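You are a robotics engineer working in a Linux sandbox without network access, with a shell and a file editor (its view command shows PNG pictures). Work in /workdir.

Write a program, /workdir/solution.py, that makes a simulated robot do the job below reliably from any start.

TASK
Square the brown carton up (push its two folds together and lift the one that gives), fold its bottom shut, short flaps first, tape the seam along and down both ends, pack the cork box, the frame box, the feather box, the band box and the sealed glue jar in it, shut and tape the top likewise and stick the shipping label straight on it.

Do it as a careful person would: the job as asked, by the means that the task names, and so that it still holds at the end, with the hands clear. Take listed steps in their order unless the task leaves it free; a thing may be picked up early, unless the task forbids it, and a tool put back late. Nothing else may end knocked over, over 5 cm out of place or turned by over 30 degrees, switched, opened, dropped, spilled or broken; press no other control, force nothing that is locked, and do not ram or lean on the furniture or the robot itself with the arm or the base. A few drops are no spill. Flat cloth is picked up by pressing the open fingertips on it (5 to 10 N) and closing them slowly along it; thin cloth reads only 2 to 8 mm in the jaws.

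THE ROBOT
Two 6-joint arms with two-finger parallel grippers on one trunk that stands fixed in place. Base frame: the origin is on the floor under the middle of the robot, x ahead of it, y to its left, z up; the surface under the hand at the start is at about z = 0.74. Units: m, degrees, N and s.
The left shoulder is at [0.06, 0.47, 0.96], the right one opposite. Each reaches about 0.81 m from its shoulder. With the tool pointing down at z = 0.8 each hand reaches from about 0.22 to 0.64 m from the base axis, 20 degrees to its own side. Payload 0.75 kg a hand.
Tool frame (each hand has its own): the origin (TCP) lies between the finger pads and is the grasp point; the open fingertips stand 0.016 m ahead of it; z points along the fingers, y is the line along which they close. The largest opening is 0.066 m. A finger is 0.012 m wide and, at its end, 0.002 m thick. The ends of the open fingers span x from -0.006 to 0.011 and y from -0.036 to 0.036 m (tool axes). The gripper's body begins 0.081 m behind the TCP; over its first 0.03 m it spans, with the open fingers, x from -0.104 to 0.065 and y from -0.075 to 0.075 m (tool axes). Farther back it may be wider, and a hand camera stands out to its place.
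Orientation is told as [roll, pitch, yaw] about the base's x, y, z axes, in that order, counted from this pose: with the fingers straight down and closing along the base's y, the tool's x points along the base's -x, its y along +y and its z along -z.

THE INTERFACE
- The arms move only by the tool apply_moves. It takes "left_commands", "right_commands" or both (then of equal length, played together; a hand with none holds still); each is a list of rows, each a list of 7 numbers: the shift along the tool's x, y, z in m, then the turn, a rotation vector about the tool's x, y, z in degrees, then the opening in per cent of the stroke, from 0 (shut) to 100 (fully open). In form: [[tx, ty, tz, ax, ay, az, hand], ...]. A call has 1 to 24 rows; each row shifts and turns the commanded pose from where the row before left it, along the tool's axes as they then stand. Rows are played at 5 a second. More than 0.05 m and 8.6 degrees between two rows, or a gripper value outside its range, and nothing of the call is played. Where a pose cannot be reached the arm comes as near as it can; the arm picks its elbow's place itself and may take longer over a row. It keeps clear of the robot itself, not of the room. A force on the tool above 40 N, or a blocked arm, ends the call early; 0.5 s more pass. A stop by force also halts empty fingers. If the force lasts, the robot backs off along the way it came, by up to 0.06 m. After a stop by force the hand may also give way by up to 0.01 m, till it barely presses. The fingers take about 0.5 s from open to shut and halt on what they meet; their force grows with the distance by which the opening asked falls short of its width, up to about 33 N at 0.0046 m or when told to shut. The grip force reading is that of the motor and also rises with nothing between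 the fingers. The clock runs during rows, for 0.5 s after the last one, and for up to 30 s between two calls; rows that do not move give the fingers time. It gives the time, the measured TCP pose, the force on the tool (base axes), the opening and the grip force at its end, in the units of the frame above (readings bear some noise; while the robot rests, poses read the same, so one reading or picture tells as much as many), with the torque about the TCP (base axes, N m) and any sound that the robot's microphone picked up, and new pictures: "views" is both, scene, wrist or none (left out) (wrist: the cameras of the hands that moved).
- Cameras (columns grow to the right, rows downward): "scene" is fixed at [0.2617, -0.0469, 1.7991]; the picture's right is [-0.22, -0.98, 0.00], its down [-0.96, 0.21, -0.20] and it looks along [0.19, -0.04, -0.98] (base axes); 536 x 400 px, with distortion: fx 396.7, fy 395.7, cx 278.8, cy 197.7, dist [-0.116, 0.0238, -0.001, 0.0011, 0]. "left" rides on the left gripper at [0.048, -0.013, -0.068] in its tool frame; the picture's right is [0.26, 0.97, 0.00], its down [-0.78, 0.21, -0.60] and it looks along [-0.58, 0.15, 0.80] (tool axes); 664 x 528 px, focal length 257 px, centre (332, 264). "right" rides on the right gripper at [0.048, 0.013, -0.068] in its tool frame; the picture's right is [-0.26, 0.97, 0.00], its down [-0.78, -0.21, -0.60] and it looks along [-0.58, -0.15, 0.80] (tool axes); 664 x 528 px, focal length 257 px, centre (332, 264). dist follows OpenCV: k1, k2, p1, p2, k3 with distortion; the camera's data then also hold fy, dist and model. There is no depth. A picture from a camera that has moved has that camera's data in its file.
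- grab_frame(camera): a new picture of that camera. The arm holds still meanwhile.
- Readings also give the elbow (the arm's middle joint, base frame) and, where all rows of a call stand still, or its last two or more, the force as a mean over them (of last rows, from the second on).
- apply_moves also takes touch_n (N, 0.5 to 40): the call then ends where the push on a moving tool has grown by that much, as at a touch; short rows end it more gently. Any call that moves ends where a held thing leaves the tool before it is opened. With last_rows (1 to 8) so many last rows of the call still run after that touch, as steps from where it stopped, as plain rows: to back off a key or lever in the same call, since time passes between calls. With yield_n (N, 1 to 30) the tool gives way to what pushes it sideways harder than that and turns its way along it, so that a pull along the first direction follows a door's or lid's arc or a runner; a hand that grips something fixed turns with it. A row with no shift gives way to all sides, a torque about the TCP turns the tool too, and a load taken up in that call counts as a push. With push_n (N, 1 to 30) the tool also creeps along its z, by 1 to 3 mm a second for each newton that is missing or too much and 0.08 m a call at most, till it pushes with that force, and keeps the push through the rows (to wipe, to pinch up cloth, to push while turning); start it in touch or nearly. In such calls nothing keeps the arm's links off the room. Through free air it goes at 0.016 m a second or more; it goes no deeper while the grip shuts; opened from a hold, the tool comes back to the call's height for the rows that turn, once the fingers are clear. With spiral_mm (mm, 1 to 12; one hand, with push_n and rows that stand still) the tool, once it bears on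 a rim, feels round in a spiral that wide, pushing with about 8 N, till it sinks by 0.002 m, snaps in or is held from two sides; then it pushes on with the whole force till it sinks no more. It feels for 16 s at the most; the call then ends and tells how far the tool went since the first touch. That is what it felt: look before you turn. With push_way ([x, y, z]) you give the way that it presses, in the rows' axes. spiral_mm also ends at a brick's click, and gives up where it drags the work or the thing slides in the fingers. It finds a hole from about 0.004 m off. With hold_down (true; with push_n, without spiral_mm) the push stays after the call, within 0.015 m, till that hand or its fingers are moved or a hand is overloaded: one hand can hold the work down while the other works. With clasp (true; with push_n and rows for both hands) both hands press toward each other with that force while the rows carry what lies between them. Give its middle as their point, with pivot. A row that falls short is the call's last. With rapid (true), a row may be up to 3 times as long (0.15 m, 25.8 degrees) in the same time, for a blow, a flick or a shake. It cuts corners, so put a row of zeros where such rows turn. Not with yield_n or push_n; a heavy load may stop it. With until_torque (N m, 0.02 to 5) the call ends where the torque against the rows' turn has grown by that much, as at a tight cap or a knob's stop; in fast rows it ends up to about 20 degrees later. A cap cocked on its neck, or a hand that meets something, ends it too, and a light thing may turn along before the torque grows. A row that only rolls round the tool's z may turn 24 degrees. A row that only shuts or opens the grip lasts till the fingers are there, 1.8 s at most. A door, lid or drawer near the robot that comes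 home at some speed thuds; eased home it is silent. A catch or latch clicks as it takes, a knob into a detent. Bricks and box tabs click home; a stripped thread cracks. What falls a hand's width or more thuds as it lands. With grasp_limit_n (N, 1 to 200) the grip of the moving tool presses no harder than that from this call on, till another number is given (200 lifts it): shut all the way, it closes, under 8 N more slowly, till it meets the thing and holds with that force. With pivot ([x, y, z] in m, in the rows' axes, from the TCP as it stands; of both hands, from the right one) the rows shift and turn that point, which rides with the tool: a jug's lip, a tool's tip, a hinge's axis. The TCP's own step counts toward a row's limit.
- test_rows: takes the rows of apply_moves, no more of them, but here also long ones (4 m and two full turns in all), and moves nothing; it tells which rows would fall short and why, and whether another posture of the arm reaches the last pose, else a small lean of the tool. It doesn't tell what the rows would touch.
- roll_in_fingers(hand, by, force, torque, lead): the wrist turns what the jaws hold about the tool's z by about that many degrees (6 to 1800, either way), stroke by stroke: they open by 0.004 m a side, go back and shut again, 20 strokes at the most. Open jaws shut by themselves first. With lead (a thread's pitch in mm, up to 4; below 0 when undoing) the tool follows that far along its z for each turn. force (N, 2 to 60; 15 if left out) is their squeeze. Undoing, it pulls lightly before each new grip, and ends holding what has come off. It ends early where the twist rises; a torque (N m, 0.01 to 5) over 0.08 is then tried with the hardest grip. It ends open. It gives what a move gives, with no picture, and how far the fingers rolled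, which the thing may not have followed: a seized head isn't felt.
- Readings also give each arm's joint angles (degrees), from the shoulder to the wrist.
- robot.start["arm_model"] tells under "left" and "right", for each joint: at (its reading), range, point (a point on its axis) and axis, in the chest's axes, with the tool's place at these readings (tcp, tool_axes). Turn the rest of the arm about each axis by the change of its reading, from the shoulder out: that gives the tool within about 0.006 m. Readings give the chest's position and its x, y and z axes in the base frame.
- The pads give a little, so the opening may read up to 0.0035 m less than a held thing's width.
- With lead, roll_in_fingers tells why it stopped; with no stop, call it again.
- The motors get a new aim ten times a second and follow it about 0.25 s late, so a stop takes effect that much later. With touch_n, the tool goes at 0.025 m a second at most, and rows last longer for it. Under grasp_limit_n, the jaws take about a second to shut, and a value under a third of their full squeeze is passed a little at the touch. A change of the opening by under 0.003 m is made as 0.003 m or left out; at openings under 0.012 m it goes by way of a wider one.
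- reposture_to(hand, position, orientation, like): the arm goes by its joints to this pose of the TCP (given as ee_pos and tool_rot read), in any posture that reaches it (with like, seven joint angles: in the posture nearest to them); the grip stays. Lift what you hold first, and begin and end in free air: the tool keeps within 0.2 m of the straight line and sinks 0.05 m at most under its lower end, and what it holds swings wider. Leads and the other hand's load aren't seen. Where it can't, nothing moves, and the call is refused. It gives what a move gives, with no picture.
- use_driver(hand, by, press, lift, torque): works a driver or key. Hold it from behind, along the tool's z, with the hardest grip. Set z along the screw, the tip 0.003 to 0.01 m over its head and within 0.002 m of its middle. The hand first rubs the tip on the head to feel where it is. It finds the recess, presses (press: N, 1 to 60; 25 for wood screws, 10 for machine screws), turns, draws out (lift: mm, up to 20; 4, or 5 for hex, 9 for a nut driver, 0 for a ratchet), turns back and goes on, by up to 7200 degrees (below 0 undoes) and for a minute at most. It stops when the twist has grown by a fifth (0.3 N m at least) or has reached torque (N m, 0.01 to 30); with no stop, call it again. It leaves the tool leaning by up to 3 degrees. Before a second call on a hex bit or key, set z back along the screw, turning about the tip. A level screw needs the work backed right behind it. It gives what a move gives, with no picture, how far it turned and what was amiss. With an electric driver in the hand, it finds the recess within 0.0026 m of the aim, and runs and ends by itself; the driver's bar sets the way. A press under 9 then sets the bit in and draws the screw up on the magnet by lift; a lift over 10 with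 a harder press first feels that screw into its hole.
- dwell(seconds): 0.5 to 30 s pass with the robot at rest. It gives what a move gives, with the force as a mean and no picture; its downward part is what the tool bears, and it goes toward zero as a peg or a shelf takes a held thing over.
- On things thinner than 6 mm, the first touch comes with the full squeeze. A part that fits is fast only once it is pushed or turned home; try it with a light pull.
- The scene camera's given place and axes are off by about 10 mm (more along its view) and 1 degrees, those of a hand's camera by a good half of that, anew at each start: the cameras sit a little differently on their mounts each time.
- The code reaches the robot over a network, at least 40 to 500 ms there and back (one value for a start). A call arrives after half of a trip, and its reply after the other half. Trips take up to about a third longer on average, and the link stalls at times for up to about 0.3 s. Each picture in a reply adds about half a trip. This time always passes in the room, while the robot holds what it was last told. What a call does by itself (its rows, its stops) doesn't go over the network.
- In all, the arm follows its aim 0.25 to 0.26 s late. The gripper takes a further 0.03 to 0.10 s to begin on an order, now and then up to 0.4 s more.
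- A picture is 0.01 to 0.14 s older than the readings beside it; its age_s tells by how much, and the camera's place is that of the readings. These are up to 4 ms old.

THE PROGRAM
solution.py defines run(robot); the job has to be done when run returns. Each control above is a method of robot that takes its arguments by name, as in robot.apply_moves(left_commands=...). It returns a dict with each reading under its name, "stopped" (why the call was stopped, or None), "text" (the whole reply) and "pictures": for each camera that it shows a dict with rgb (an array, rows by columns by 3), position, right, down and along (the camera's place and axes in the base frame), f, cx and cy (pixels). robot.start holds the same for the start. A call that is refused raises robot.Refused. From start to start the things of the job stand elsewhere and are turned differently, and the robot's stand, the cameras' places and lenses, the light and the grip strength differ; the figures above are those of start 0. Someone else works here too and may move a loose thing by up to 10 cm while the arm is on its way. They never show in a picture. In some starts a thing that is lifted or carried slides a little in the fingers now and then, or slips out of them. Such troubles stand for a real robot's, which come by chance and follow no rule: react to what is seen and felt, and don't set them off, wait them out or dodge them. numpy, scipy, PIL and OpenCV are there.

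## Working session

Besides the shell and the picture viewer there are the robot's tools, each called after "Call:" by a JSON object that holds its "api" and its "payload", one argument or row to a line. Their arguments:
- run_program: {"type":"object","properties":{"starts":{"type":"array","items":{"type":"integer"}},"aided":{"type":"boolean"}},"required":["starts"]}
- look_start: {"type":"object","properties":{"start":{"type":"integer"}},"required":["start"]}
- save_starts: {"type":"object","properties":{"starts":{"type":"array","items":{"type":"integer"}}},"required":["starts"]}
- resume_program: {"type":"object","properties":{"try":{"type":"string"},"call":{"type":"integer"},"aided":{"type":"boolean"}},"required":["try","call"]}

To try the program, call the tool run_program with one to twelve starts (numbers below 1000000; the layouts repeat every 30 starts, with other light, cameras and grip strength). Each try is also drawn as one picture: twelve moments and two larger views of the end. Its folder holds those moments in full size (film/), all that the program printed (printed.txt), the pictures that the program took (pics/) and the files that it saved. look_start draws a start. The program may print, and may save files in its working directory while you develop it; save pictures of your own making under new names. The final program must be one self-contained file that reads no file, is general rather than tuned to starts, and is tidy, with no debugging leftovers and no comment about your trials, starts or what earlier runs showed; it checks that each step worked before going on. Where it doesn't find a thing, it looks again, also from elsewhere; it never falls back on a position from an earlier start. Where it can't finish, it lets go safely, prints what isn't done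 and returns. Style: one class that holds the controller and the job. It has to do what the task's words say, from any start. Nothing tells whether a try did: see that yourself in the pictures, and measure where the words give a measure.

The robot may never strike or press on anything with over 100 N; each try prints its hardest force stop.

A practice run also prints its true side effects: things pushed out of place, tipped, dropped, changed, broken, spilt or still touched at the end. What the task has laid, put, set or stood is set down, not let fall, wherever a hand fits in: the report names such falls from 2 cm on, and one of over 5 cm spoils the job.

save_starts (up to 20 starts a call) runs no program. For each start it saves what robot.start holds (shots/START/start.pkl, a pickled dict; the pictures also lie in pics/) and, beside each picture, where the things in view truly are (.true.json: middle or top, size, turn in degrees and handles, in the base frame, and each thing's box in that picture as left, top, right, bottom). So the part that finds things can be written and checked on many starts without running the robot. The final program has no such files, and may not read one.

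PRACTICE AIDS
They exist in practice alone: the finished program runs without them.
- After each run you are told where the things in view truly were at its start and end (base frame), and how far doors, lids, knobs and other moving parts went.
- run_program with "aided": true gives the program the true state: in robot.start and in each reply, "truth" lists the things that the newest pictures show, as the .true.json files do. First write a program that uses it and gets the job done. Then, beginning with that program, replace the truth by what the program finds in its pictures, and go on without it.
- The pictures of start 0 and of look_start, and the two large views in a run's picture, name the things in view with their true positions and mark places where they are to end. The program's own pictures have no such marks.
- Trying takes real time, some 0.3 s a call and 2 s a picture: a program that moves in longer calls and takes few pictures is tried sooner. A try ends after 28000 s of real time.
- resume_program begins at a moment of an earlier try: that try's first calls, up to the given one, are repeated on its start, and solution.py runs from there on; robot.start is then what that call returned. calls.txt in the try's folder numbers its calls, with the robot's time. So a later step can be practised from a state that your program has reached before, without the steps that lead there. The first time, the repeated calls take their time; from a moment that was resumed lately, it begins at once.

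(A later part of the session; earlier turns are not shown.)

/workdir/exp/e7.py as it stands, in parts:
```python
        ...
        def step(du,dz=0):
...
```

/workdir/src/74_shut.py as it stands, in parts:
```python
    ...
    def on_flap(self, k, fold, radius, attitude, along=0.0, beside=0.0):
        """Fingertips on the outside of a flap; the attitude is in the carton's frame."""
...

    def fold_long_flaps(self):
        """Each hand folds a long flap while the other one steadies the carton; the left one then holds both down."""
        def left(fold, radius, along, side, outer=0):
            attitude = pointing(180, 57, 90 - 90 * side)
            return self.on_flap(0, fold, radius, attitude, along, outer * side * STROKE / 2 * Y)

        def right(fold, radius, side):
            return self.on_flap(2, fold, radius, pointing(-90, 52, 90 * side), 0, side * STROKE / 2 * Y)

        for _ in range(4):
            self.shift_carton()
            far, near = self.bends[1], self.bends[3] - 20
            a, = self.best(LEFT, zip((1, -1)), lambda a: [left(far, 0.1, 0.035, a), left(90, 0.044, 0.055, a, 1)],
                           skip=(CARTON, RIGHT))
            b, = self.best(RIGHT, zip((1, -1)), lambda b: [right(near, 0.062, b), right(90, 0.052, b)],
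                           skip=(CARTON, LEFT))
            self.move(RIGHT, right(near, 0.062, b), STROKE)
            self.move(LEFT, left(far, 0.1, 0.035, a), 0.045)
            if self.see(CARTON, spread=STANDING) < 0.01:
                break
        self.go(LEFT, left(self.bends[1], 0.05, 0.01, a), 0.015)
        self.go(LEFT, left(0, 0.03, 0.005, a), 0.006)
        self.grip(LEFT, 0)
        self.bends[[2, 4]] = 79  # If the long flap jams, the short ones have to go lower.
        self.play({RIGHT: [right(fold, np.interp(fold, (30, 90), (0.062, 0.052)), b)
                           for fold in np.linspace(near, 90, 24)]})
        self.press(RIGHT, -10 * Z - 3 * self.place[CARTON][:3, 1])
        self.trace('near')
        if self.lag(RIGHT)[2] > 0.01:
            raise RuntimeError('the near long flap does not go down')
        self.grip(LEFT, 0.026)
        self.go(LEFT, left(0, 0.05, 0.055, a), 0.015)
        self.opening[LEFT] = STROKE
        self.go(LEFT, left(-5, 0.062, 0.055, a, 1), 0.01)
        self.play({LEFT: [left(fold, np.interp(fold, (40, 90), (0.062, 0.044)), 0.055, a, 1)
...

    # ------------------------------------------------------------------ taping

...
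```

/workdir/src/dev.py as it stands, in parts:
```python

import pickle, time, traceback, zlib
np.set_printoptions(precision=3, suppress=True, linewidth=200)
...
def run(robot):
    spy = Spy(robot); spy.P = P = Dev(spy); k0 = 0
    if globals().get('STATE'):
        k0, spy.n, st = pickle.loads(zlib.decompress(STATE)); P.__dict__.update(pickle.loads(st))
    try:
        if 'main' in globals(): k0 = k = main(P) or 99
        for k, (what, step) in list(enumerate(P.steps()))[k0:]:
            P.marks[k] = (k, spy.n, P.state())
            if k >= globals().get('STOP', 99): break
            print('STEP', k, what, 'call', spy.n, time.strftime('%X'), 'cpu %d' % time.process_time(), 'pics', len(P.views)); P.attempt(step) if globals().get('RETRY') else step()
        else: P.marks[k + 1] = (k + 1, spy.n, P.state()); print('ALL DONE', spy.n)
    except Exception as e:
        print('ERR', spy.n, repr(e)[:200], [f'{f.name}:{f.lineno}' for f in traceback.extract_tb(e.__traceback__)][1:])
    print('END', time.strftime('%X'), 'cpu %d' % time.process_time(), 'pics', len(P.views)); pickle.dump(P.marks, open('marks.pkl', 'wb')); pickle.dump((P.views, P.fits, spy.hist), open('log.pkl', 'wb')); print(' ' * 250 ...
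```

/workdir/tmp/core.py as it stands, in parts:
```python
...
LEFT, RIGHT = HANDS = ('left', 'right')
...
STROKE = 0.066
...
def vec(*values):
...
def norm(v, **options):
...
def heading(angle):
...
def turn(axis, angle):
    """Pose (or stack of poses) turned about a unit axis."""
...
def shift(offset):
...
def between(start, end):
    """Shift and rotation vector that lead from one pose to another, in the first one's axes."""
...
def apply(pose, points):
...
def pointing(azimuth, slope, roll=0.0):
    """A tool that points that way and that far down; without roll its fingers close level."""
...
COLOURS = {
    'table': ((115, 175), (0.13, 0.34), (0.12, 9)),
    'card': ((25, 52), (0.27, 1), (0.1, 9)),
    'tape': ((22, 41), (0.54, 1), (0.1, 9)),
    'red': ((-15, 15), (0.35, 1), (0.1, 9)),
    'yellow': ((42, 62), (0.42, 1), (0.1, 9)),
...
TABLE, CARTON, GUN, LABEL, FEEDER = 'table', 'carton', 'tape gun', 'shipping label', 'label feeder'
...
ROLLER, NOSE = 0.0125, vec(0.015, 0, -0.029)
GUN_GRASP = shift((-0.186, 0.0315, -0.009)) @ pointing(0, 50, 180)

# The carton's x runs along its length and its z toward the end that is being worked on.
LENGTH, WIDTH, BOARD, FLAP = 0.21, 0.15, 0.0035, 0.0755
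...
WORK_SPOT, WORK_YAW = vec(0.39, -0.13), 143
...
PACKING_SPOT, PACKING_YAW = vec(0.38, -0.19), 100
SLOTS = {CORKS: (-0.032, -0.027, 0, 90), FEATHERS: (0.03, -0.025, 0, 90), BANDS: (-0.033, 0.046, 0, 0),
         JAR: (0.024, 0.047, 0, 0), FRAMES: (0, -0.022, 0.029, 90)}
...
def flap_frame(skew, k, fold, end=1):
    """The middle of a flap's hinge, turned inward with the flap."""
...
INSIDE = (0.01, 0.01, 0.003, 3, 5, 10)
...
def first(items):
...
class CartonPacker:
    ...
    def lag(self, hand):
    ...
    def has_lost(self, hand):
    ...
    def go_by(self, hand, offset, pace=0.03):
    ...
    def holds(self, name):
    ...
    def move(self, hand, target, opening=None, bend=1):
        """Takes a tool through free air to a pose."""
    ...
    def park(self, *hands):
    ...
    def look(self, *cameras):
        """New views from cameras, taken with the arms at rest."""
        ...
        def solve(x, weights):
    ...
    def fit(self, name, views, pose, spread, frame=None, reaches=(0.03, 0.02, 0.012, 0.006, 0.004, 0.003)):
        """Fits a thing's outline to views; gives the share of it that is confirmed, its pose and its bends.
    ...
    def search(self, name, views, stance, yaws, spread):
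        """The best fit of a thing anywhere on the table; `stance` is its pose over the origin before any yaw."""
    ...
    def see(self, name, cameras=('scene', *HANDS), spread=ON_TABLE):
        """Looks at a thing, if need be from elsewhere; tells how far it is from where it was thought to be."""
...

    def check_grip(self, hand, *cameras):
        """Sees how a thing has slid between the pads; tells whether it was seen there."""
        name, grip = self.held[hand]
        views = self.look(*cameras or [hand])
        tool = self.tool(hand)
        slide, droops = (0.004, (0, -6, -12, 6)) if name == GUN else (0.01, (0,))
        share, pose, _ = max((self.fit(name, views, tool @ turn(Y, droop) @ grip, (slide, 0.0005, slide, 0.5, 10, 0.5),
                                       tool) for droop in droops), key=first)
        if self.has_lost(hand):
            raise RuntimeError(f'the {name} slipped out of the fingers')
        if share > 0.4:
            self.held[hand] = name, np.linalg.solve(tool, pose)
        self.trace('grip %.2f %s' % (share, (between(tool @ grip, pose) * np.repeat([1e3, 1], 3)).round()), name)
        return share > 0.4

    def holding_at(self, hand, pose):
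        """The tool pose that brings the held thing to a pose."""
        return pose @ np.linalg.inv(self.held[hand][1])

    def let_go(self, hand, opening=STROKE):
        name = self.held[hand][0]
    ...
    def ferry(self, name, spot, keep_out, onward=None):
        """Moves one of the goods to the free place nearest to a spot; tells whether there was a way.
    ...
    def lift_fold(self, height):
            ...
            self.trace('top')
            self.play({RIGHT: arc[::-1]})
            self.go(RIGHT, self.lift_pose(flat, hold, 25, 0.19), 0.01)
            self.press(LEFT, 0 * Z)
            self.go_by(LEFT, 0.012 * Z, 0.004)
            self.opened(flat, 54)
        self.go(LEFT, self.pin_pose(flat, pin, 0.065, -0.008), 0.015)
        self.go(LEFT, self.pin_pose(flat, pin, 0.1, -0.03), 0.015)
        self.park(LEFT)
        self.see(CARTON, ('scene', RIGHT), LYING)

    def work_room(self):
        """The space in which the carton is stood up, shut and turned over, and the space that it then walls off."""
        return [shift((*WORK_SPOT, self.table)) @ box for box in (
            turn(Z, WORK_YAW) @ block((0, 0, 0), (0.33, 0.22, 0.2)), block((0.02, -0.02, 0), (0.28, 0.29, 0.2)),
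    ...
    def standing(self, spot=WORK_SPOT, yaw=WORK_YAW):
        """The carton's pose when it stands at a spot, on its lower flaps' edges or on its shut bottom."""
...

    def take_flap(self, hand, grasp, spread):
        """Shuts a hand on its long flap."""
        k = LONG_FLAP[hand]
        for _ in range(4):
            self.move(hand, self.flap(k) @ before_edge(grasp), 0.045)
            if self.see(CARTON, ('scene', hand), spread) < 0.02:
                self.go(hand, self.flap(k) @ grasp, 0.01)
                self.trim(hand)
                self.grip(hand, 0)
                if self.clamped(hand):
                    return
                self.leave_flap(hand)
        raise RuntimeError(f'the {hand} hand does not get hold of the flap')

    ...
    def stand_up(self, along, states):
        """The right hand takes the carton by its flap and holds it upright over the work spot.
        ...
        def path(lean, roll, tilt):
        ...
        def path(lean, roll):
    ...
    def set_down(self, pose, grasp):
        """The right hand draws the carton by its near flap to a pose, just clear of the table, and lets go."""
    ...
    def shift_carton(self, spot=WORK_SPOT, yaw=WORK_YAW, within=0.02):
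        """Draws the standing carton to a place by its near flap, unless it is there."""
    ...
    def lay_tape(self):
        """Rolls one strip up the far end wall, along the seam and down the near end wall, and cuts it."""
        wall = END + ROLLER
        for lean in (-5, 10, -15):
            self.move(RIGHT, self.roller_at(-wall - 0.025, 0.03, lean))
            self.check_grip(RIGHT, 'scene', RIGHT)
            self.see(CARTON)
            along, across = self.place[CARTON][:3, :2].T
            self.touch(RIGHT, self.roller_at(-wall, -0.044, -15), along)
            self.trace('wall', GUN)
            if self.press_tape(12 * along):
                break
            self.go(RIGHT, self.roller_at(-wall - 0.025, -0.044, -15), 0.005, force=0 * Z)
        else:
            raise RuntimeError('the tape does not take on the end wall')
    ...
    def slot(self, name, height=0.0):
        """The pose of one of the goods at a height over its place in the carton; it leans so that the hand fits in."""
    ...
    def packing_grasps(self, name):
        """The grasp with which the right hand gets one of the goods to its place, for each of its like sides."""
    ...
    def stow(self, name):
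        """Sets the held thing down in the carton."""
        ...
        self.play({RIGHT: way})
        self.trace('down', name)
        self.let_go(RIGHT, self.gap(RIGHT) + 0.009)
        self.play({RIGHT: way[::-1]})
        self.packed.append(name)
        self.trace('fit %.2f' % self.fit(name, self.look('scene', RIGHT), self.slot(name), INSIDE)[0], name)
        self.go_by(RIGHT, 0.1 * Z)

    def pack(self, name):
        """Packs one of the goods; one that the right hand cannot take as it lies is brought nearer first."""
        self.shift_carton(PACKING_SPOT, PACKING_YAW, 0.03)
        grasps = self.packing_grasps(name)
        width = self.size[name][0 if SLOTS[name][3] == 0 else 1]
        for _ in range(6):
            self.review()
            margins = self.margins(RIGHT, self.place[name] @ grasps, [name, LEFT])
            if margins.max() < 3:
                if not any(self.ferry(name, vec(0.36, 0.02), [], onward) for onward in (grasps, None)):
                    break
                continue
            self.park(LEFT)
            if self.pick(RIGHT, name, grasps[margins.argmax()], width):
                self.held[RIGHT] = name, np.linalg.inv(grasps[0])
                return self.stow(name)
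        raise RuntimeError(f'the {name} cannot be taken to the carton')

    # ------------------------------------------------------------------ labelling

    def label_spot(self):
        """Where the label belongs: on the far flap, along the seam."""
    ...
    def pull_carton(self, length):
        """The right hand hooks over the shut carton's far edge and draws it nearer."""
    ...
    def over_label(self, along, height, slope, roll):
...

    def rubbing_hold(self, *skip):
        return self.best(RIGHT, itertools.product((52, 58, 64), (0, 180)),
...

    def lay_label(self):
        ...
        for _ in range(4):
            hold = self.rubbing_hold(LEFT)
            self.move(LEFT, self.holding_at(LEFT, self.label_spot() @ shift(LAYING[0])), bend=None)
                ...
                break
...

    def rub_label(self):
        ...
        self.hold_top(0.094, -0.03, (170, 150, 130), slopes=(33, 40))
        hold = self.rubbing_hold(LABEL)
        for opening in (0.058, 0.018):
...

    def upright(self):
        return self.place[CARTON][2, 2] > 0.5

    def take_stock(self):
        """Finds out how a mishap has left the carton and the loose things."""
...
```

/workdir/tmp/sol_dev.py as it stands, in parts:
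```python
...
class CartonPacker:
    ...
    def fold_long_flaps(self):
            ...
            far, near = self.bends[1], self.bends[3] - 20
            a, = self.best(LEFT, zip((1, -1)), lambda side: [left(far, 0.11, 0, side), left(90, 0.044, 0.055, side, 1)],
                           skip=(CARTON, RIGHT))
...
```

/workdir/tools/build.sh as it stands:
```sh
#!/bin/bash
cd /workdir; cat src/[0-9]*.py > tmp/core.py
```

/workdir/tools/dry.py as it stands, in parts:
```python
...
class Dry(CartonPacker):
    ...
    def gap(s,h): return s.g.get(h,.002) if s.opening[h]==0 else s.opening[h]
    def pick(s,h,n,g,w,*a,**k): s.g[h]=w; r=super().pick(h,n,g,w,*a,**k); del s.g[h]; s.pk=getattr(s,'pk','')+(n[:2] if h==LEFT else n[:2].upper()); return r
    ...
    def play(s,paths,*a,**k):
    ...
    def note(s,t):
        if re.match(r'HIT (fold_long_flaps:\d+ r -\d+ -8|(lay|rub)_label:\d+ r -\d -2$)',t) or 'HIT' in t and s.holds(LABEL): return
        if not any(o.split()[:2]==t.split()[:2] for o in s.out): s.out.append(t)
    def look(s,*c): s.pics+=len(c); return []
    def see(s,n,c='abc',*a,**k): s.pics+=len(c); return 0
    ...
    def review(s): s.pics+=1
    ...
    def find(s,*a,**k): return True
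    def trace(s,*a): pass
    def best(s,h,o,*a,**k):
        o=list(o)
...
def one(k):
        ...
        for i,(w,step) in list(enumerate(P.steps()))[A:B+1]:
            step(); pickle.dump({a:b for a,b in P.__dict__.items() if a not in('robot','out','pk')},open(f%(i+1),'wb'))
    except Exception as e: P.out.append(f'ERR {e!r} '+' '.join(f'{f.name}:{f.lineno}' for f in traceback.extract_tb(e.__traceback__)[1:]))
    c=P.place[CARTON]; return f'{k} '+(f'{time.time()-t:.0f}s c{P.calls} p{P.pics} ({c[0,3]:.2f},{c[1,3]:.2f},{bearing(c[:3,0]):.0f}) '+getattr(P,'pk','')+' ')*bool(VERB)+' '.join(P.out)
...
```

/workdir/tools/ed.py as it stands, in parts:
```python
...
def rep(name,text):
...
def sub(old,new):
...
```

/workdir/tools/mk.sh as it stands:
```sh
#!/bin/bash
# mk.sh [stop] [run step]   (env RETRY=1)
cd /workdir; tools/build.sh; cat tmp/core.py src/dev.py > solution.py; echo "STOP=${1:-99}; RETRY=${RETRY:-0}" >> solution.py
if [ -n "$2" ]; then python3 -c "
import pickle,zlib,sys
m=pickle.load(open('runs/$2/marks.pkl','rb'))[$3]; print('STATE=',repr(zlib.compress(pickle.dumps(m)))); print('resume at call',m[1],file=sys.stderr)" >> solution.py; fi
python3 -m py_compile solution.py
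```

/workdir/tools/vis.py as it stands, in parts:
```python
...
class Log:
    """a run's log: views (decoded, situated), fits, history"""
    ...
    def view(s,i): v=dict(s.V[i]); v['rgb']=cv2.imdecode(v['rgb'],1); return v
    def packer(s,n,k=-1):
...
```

View /workdir/tmp/a.png

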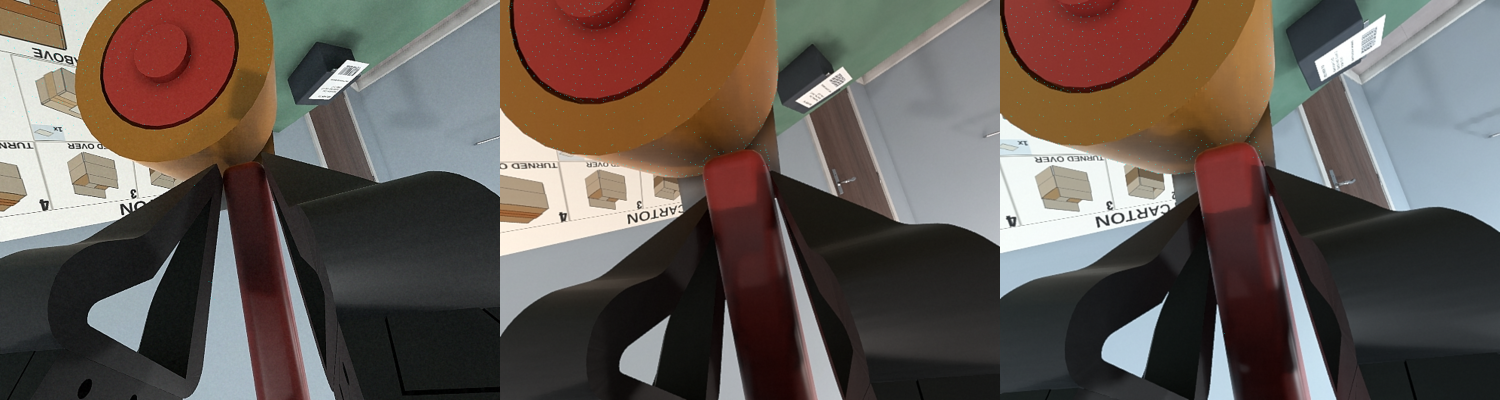

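```bash
cd /workdir && for d in runs/0[7-9]*; do [ -f $d/printed.txt ] && sed 's/ *$//' $d/printed.txt | grep -E " grip 0" | grep -vE "tilt(8|9|10)[0-9]" | sed -E "s/ +/ /g; s/ [lr] e.*//; s|^|${d#runs/}|"; done > tmp/grips.txt; wc -l tmp/grips.txt; python3 - <<'EOF'
import re
for l in open('/workdir/tmp/grips.txt'):
    m=re.search(r'grip (\S+) \[(.*?)\] err (\S+?)/',l)
    if not m: continue
    sh=float(m[1]); v=[abs(float(x)) for x in m[2].split()]; e=[abs(float(x)) for x in m[3].split(',')]
    if sh<0.45 or max(v[:3])>7 or max(v[3:])>8 or max(e)>8: print(l.strip()[:130])
EOF
grep -l "slipped\|held thing left the tool" runs/0[7-9]*/printed.txt | wc -l; grep -h "slipped" runs/0[7-9]*/printed.txt | cut -c1-150 | sort | uniq -c | head
```

```text
213 tmp/grips.txt
088_start3 360 grip 0.81 [ -3. -1. -30. -0. 11. -0.] err 5,-0,-1/-1 tilt11
088_start3 406 grip 0.82 [ -6. -1. -22. -0. 9. -0.] err 6,-0,-1/-1 tilt11
088_start4 274 grip 0.70 [ 2. -6. -19. -0. 6. -1.] err 7,-0,-0/2 tilt6
088_start5 279 grip 0.71 [ -7. -1. -19. -0. 8. -0.] err -3,2,-3/-1 tilt9
088_start5 359 grip 0.72 [ -6. -1. -19. -0. 8. -0.] err -3,2,-2/-1 tilt10
088_start5 422 grip 0.62 [ -1. 0. -12. -0. 6. 0.] err -3,1,-2/-1 tilt8
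088_start6 116 grip 0.79 [ -1. 0. 2. -0. -10. -0.] err 0,1,0/2 tilt12
088_start6 123 grip 0.80 [ -2. 0. 1. -0. -16. -0.] err 2,2,-1/2 tilt16
088_start7 261 grip 0.74 [ 4. 1. -21. -0. 6. 0.] err 3,2,-2/-0 tilt6
088_start7 440 grip 0.54 [11. 2. -8. 0. 3. 0.] err 3,6,-3/1 tilt4
088_start8 385 grip 0.73 [-4. -3. 16. 0. -4. -1.] err 6,-2,0/-1
088_start8 499 grip 0.57 [ 0. -2. 13. 0. -4. -1.] err 8,-2,-0/-1 tilt3
091_start2 304 grip 0.85 [ 3. -2. -9. -0. 3. -0.] err 5,0,-0/-0 tilt3
091_start2 599 grip 0.35 [ 0. 0. 0. 0. -0. -0.] err -4,-0,-2/-0 tilt1
091_start2 765 grip 0.83 [ 2. -1. -10. -0. 4. -0.] err 4,1,1/0 tilt3
091_start3 540 grip 0.37 [-0. -0. 0. -2. 0. -0.] err -4,-2,-2/-0 tilt1
091_start3 717 grip 0.90 [ -1. -1. -19. -0. 6. -0.] err 5,-0,0/-0 tilt7
091_start4 349 grip 0.90 [ 2. -2. -13. -0. 4. -0.] err 5,-1,1/-1 tilt6
091_start4 766 grip 0.90 [ 2. -0. -34. -0. 11. -0.] err 5,-0,-0/-0 tilt11
091_start5 506 grip 0.54 [ 0. 2. -3. -5. -0. -0.] err -9,1,-3/0 tilt1
091_start5 754 grip 0.82 [ 3. -2. 13. -0. -4. -1.] err -3,1,-1/-2 tilt1
091_start6 76 grip 0.86 [ 1. -0. 4. -0. 0. 0.] err 9,-1,-1/0 tilt1
091_start7 262 grip 0.82 [ -1. -2. -32. -0. 11. -1.] err 2,0,-1/-1 tilt12
091_start7 378 grip 0.40 [ 3. 0. -4. 0. -4. -0.] err -2,-0,-2/1 tilt12
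091_start8 382 grip 0.34 [ 0. 0. -2. 0. 1. -0.] err 1,-1,-2/13 tilt1
091_start8 627 grip 0.39 [ 0. 1. 0. 1. -0. -0.] err -3,-1,-4/0 tilt1
091_start8 969 grip 0.90 [-3. -0. 8. -0. -1. -0.] err 4,-1,1/0 tilt1
097_start10 296 grip 0.83 [ 9. -4. -12. -0. 4. -1.] err 2,-1,-1/-1 tilt6
097_start10 736 grip 0.80 [ 6. -4. -12. 0. 4. -1.] err 2,-0,0/-1 tilt6
097_start11 322 grip 0.54 [ 1. -1. -8. 0. 2. -0.] err 5,1,-0/0 tilt2
097_start11 587 grip 0.31 [ 0. 2. -3. 2. -0. -0.] err -2,-0,-2/-0 tilt1
097_start11 861 grip 0.87 [ 4. -5. -33. 1. 7. -1.] err 5,1,-2/0 tilt9
097_start11 929 grip 0.35 [ 3. 9. 6. -0. -2. 2.] err 4,-5,2/-6 tilt7
097_start16 299 grip 0.86 [ -1. -3. -23. -1. 9. -1.] err 2,-3,-0/-1 tilt8
097_start16 726 grip 0.85 [ -0. -4. -25. -1. 9. -1.] err 3,-2,-1/-1 tilt9
097_start36 82 grip 0.87 [-1. -1. -5. -0. -1. 0.] err 9,-2,-2/0 tilt2
097_start36 375 grip 0.85 [-1. -3. 7. 0. -2. -1.] err 11,-2,2/-0 tilt1
097_start36 605 grip 0.28 [ 0. 3. 5. -2. -0. -0.] err 1,-1,-6/0 tilt1
097_start36 754 grip 0.87 [ -2. -3. -32. 0. 11. -1.] err 12,-2,-0/-0 tilt11
097_start37 269 grip 0.85 [ 1. -1. -26. -1. 9. -0.] err 3,0,-1/-0 tilt9
097_start9 293 grip 0.85 [ 2. -0. -9. 0. 2. -0.] err 1,0,0/-1 tilt2
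25
```

```bash
cd /workdir && cat > tmp/e4.py <<'EOF'
import sys; sys.path.insert(0,'tools')
from ed import *
rep('check_grip','''
    def check_grip(self, hand, *cameras):
        """Sees how a thing has slid between the pads; tells whether it was seen there."""
        name, grip = self.held[hand]
        views = self.look(*cameras or [hand])
        if self.has_lost(hand):
            raise RuntimeError(f'the {name} slipped out of the fingers')
        tool, share = self.tool(hand), 0.0
        slide, droops, slips = (0.004, (0, -6, -12, 6), GUN_SLIPS) if name == GUN else (0.01, (0,), (0,))
        for k, slip in enumerate(slips):
            for droop in droops if k == 0 or share < 0.55 else ():
                found = self.fit(name, views, tool @ turn(Y, droop) @ grip @ shift(slip),
                                 (slide, 0.0005, slide, 0.5, 10, 0.5), tool)
                if found[0] > share + 0.03 * bool(k):
                    share, pose, _ = found
        if share > 0.4:
            self.held[hand] = name, np.linalg.solve(tool, pose)
        self.trace('grip %.2f %s' % (share, (between(grip, self.held[hand][1]) * np.repeat([1e3, 1], 3)).round()), name)
        return share > 0.4
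''')
sub('''GUN_GRASP = shift((-0.186, 0.0315, -0.009)) @ pointing(0, 50, 180)
''','''GUN_GRASP = shift((-0.186, 0.0315, -0.009)) @ pointing(0, 50, 180)
GUN_SLIPS = (0, -0.015 * Z, 0.015 * X, -0.03 * Z, 0.03 * X, 0.02 * (X - Z), 0.05 * X)
''')
sub('''            self.check_grip(RIGHT, 'scene', RIGHT)
            self.see(CARTON)
''','''            self.check_grip(RIGHT, 'scene', RIGHT)
            if norm(apply(self.held[RIGHT][1], GUN_GRASP[:3, 3])) > 0.015:
                raise RuntimeError('the tape gun has slid in the fingers')
            self.see(CARTON)
''')
EOF
python3 tmp/e4.py && tools/build.sh && python3 - <<'EOF'
import sys; sys.path.insert(0,'/workdir/tools')
from vis import *
for run,n in (('098_start11',847),('094_start7',684),('094_start7',723),('086_start0',672),('086_start0',712)):
    L=Log(run); P,f=L.packer(n); V=[L.view(i) for i in f[2]]
    for v in V:
        for c in COLOURS: v.pop(c,None)
    P.look=lambda *c:V; P.trace=lambda t,n:print(t,end=' '); t=time.time()
    P.check_grip(RIGHT); print(np.linalg.inv(P.held[RIGHT][1])[:3,3]-GUN_GRASP[:3,3],time.time()-t)
EOF
```

```text
grip 0.83 [ -7.  -1. -49.   0.   5.  -0.] [0.003 0.    0.032] 0.8922317028045654
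grip 0.52 [-0. -0.  1. -0. -0. -0.] [-0.     0.     0.001] 3.2002604007720947
grip 0.78 [ 0. -2. -7. -0.  3. -1.] [-0.001  0.001 -0.002] 0.5823819637298584
grip 0.46 [-0. -1. -1.  0.  0. -0.] [ 0.  0. -0.] 1.5139389038085938
grip 0.64 [  1.  -1. -10.  -0.   4.  -0.] [-0.001  0.    -0.002] 0.2664926052093506
```

```bash
cd /workdir && cat > tmp/e5.py <<'EOF'
import sys; sys.path.insert(0,'tools')
from ed import *
sub('''        self.trace('down', name)
        self.let_go(RIGHT, self.gap(RIGHT) + 0.009)
        self.play({RIGHT: way[::-1]})
        self.packed.append(name)
        self.trace('fit %.2f' % self.fit(name, self.look('scene', RIGHT), self.slot(name), INSIDE)[0], name)
        self.go_by(RIGHT, 0.1 * Z)
''','''        self.trace('down', name)
        if self.lag(RIGHT)[2] < 0.012:
            self.let_go(RIGHT, self.gap(RIGHT) + 0.009)
        self.play({RIGHT: way[::-1]})
        share = self.fit(name, self.look('scene', RIGHT), self.slot(name), INSIDE)[0]
        self.trace('fit %.2f' % share, name)
        self.go_by(RIGHT, 0.1 * Z)
        if self.holds(name) or share < 0.25:
            raise RuntimeError(f'the {name} has not got to its place in the carton')

    def in_carton(self, name):
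        return (np.abs(between(self.place[CARTON], self.place[name])[:2]) < (LENGTH / 2, WIDTH / 2)).all()
''')
rep('pack','''
    def pack(self, name):
        """Packs one of the goods; one that the right hand cannot take as it lies is brought nearer first."""
        width = self.size[name][0 if SLOTS[name][3] == 0 else 1]
        for _ in range(7):
            if self.in_carton(name):
                return self.packed.append(name)
            self.shift_carton(PACKING_SPOT, PACKING_YAW, 0.03)
            self.review()
            grasps = self.packing_grasps(name)
            margins = self.margins(RIGHT, self.place[name] @ grasps, [name, LEFT])
            if margins.max() < 3:
                if not any(self.ferry(name, vec(0.36, 0.02), [], onward) for onward in (grasps, None)):
                    break
                continue
            self.park(LEFT)
            if self.pick(RIGHT, name, grasps[margins.argmax()], width):
                self.held[RIGHT] = name, np.linalg.inv(grasps[0])
                self.stow(name)
        raise RuntimeError(f'the {name} cannot be taken to the carton')
''')
sub('''            self.park(LEFT)
            local = flap_frame(self.bends[0], 2, self.bends[3])
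''','''            self.park(LEFT)
            if not self.upright():
                self.set_down(target, self.stand_up(0, []))
                continue
            local = flap_frame(self.bends[0], 2, self.bends[3])
''')
sub('''    def upright(self):
        return self.place[CARTON][2, 2] > 0.5

''','')
sub('''    def take_flap(self, hand, grasp, spread):''','''    def upright(self):
        return self.place[CARTON][2, 2] > 0.5

    def take_flap(self, hand, grasp, spread):''')
EOF
python3 tmp/e5.py && tools/build.sh && python3 - <<'EOF'
s=open('/workdir/tools/dry.py').read()
s=s.replace("""            step(); pickle.dump(""","""            J=float(os.environ.get('J',0))
            if J and i>=3 and i!=14:
                R=np.random.default_rng([k,i,int(os.environ.get('SEED',0))]); pk=6<=i<=11; c=P.place[CARTON]
                d=heading(R.uniform(0,360))*J*(.5 if pk else 1); spot,yaw=(PACKING_SPOT,PACKING_YAW) if pk else (WORK_SPOT,WORK_YAW); dy=R.choice([-1,1])*J*(140 if pk else 280)
                P.place[CARTON]=P.standing(spot+d[:2],yaw+dy); n0=len(P.out); P.tag=f'[{i} {d[0]*1e3:.0f},{d[1]*1e3:.0f},{dy:.0f}]'
            step(); pickle.dump(""").replace("""open(f%(i+1),'wb'))""","""open(f%(i+1)+'j'*bool(J),'wb'))""")
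s=s.replace("s.out.append(t)\n","s.out.append(t+getattr(s,'tag',''))\n").replace("""P.out.append(f'ERR {e!r} '""","""P.out.append(getattr(P,'tag','')+f'ERR {e!r} '""")
s=s.replace("    def trace(s,*a): pass","    def trace(s,*a): pass\n    def pull_carton(s,l): s.note('PULL x'); super().pull_carton(l)")
open('/workdir/tools/dry.py','w').write(s)
EOF
grep -h " down " runs/09[17]_*/printed.txt | sed -E 's/.* r e[-0-9]+,[-0-9]+,([-0-9]+) .*/\1/' | sort -n | uniq -c | tr '\n' ' '; echo;  grep -h " fit 0" runs/09[17]_*/printed.txt | awk '{print $3}' | sort -n | head -8 | tr '\n' ' '; J=0.018 timeout 570 python3 tools/dry.py 3 14 2>&1 | cut -c1-260 | head -40
```

```text
      1 -2       6 -1      15 -0       7 0       1 STEP 14 rub the label down call 764 17:21:30 cpu 88 pics 258       1 STEP 14 rub the label down call 771 17:19:52 cpu 109 pics 260       1 STEP 14 rub the label down call 783 17:20:13 cpu 88 pics 265       1 STEP 14 rub the label down call 799 13:48:58 cpu 114 pics 264       1 STEP 14 rub the label down call 802 17:21:17 cpu 106 pics 270       1 STEP 14 rub the label down call 813 13:48:26 cpu 144 pics 283       1 STEP 14 rub the label down call 814 13:47:04 cpu 127 pics 267       1 STEP 14 rub the label down call 837 13:46:56 cpu 129 pics 276      12 1      12 2       6 3       1 4 
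0.27 0.41 0.41 0.47 0.48 0.50 0.54 0.54 0 [12 -16,8,-5]ERR RuntimeError('the right hand has no room to work') seal:1889 fold_long_flaps:1721 best:52 best:786
1 PULL x[13 17,-6,-5]
2 3 [12 5,17,-5]ERR RuntimeError('the right hand has no room to work') seal:1889 fold_long_flaps:1721 best:52 best:786
4 LEE travel:843 r -2 [ 42.  -7. 148.  74.   4.  12.][12 12,13,-5] LEE fold_long_flaps:1731 r -4 [ 44.  12. 129.  77.   3.   9.][12 12,13,-5] LEE fold_long_flaps:1733 r -3 [ 44.  14. 130. 125.   3. -38.][12 12,13,-5] LEE fold_long_flaps:1744 r -3 [ 44.  14. 13
5 6 [12 -13,13,-5]ERR RuntimeError('the right hand has no room to work') seal:1889 fold_long_flaps:1721 best:52 best:786
7 8 LEE travel:843 r -1 [ 41.  -7. 148.  75.   4.   9.][12 15,10,-5] LEE fold_long_flaps:1731 r -4 [ 43.  13. 129. 101.   3. -15.][12 15,10,-5] LEE fold_long_flaps:1733 r -3 [ 43.  14. 130. 120.   3. -34.][12 15,10,-5] LEE fold_long_flaps:1744 r -3 [ 43.  14. 
9 10 [12 4,18,-5]ERR RuntimeError('the right hand has no room to work') seal:1889 fold_long_flaps:1721 best:52 best:786
11 LEE travel:843 r -2 [ 42.  -7. 148.  74.   4.  10.][12 14,12,-5] LEE fold_long_flaps:1731 r -4 [ 44.  13. 129. 102.   3. -15.][12 14,12,-5] LEE fold_long_flaps:1733 r -3 [ 44.  14. 130. 122.   3. -36.][12 14,12,-5] LEE fold_long_flaps:1744 r -3 [ 44.  14. 1
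12 13 14 [12 -13,12,-5]ERR RuntimeError('the right hand has no room to work') seal:1889 fold_long_flaps:1721 best:52 best:786
15 [13 18,-0,5]ERR RuntimeError('the right arm cannot reach') lay_label:2108 move:851
16 17 18 19 LEE travel:843 r 1 [ 38. -13. 154.  79.   6.   3.][12 -3,-18,-5] LEE fold_long_flaps:1731 r -2 [ 42.   6. 136.  84.   4.   1.][12 -3,-18,-5] LEE fold_long_flaps:1733 r 1 [ 42.  10. 137. 139.   6. -54.][12 -3,-18,-5] LEE fold_long_flaps:1744 r 1 [ 4
20 LEE travel:843 r -1 [ 40. -14. 155.  78.   5.   6.][12 -10,-15,-5] LEE fold_long_flaps:1731 r -3 [ 43.   5. 137.  88.   3.  -2.][12 -10,-15,-5] LEE fold_long_flaps:1733 r 1 [ 43.  10. 137. 147.   6. -61.][12 -10,-15,-5] LEE fold_long_flaps:1744 r 1 [ 43.  1
21 22 [12 -8,16,-5]ERR RuntimeError('the right hand has no room to work') seal:1889 fold_long_flaps:1721 best:52 best:786
23 [12 -18,-2,-5]ERR RuntimeError('the right hand has no room to work') seal:1889 fold_long_flaps:1721 best:52 best:786
24 25 [12 -16,8,-5]ERR RuntimeError('the right hand has no room to work') seal:1889 fold_long_flaps:1721 best:52 best:786
26 LEE travel:843 r 1 [  30.   57.   23.   24.  111. -112.][13 5,17,5]
27 LEE travel:843 r -2 [ 41.  -7. 148.  75.   4.  10.][12 14,12,-5] LEE fold_long_flaps:1731 r -4 [ 44.  13. 129. 101.   3. -15.][12 14,12,-5] LEE fold_long_flaps:1733 r -3 [ 44.  14. 130. 122.   3. -35.][12 14,12,-5] LEE fold_long_flaps:1744 r -3 [ 44.  14. 1
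28 29 LEE travel:843 r 2 [ 37. -13. 154.  79.   7.   2.][12 -0,-18,-5] LEE fold_long_flaps:1731 r -2 [ 41.   7. 136.  98.   4. -14.][12 -0,-18,-5] LEE fold_long_flaps:1733 r 1 [ 41.  10. 136. 136.   6. -51.][12 -0,-18,-5] LEE fold_long_flaps:1744 r 1 [ 41.  10
```

```bash
cd /workdir && cat > tmp/e6.py <<'EOF'
import sys; sys.path.insert(0,'tools')
from ed import *
sub('''        def right(fold, radius, side):
            return self.on_flap(2, fold, radius, pointing(-90, 52, 90 * side), 0, side * STROKE / 2 * Y)
''','''        def right(side, slope):
            return [self.on_flap(2, fold, np.interp(fold, (30, 90), (0.062, 0.052)), pointing(-90, slope, 90 * side),
                                 0, side * STROKE / 2 * Y) for fold in np.linspace(near, 90, 24)]
''')
sub('''            b, = self.best(RIGHT, zip((1, -1)), lambda b: [right(near, 0.062, b), right(90, 0.052, b)],
                           skip=(CARTON, LEFT))
            self.move(RIGHT, right(near, 0.062, b), STROKE)
''','''            hold = self.best(RIGHT, itertools.product((1, -1), (52, 56, 60, 64)), right,
                             lambda side, slope: 0.3 * slope, skip=(CARTON, LEFT), enough=8)
            self.move(RIGHT, right(*hold)[0], STROKE)
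''')
sub('''        self.play({RIGHT: [right(fold, np.interp(fold, (30, 90), (0.062, 0.052)), b)
                           for fold in np.linspace(near, 90, 24)]})
''','''        self.play({RIGHT: right(*hold)})
''')
rep('rubbing_hold','''
    def rubbing_hold(self, places, skip):
        """The slope and roll with which the right hand reaches places over the label."""
        return self.best(RIGHT, itertools.product((52, 58, 64, 45, 38), (0, 180)),
                         lambda *hold: [self.over_label(*place, *hold) for place in places],
                         lambda slope, roll: max(52 - slope, 0), opening=0.058, skip=[skip])
''')
sub('''self.rubbing_hold(LEFT)''','''self.rubbing_hold(((0.09, 0.08), (0.015, 0)), LEFT)''')
sub('''self.rubbing_hold(LABEL)''','''self.rubbing_hold(((0.07, 0), (-0.055, 0)), LABEL)''')
EOF
python3 tmp/e6.py && sed -i 's/lambda a: \[left(far, 0.1, 0.035, a), left(90, 0.044, 0.055, a, 1)\],/lambda side: [left(far, 0.1, 0.035, side), left(90, 0.044, 0.055, side, 1)],/' src/74_shut.py && python3 - <<'EOF'
import re
s=open('/workdir/src/74_shut.py').read()
a=s.index('def fold_long_flaps'); b=s.index('# ------------------------------------------------------------------ taping')
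t=s[a:b].replace(', a)',', side)').replace(', a, 1)',', side, 1)').replace('a, = self.best(LEFT, zip((1, -1)), lambda side:','side, = self.best(LEFT, zip((1, -1)),\n                              lambda side:').replace('''                           skip=(CARTON, RIGHT))''','''                              skip=(CARTON, RIGHT))''')
open('/workdir/src/74_shut.py','w').write(s[:a]+t+s[b:])
EOF
tools/build.sh; J=0.019 timeout 570 python3 tools/dry.py 12 14 2>&1 | cut -c1-260 | head -40;  SEED=1 J=0.019 timeout 300 python3 tools/dry.py 13 14 2>&1 | cut -c1-260 | head -40
```

```text
0 1 PULL x[13 18,-6,-5]
2 3 4 5 6 7 8 9 10 11 12 13 14 15 [13 19,-0,5]ERR RuntimeError('the right hand has no room to work') lay_label:2108 rubbing_hold:2098 best:52 best:786
16 17 18 19 LEE travel:843 r 3 [  27.   56.   26.   24.  111. -115.][13 16,-9,5]
20 21 22 23 24 25 26 LEE travel:843 r -1 [  30.   59.   20.   25.  112. -111.][13 5,18,5]
27 28 29 
0 1 2 3 4 [13 11,16,5]ERR RuntimeError('the right hand has no room to work') lay_label:2108 rubbing_hold:2098 best:52 best:786
5 6 [13 19,-1,5]ERR RuntimeError('the right hand has no room to work') lay_label:2108 rubbing_hold:2098 best:52 best:786
7 8 9 10 LEE travel:843 r -2 [  30.   59.   19.   25.  113. -111.][13 6,18,5]
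11 12 13 14 [13 18,6,5]ERR RuntimeError('the right hand has no room to work') lay_label:2108 rubbing_hold:2098 best:52 best:786
15 16 17 18 [13 19,3,5]ERR RuntimeError('the right hand has no room to work') lay_label:2108 rubbing_hold:2098 best:52 best:786
19 20 21 22 23 24 25 26 27 28 29 
```

```bash
cd /workdir && python3 - <<'EOF'
import sys; sys.path.insert(0,'tools')
from ed import *
sub('itertools.product((52, 58, 64, 45, 38), (0, 180))','itertools.product((52, 58, 64, 70, 76), (0, 180))')
sub('lambda slope, roll: max(52 - slope, 0), opening=0.058, skip=[skip])','lambda slope, roll: max(slope - 64, 0), opening=0.058, skip=[skip])')
EOF
tools/build.sh; J=0.019 timeout 270 python3 tools/dry.py 13 14 2>&1 | cut -c1-260 | head -40;  SEED=1 J=0.024 timeout 300 python3 tools/dry.py 13 14 2>&1 | cut -c1-260 | head -40; V=1 python3 tools/dry.py 13 14 0 1 2 10 26| cut -c1-200
```

```text
0 1 PULL x[13 18,-6,-5]
2 3 4 5 6 7 8 9 10 11 12 13 14 15 16 17 18 19 20 21 22 23 24 25 26 27 28 29 
0 1 2 3 4 5 6 7 8 9 10 11 12 13 14 LEE travel:843 r 3 [  32.   54.   26.   13.  106. -115.][13 23,7,7]
15 16 17 18 19 20 21 22 23 24 25 26 27 28 29 
0 0s c596 p219 (0.39,-0.13,143)  (58,0) (170,33) (52,0)
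1 0s c627 p233 (0.37,-0.15,143)  PULL x (52,0) (170,33) (52,0)
2 1s c633 p234 (0.39,-0.13,143)  (58,0) (170,33) (52,0)
10 1s c584 p214 (0.39,-0.13,143)  (58,0) (170,33) (52,0)
26 0s c570 p207 (0.39,-0.13,143)  (58,0) (170,33) (52,0)
```

```bash
cd /workdir && python3 - <<'EOF'
s=open('src/dev.py').read()
s=s.replace("import pickle, time, traceback, zlib","import pickle, time, traceback, zlib, resource")
s=s.replace("""'pics', len(P.views)); pickle.dump(P.marks""","""'pics', len(P.views), 'MB', resource.getrusage(0).ru_maxrss >> 10, 'gripN', max(h[1].get('right_gripper_force', 0) for h in spy.hist)); pickle.dump(P.marks""")
open('src/dev.py','w').write(s)
EOF
RETRY=1 tools/mk.sh
```

```text
(no output)
```

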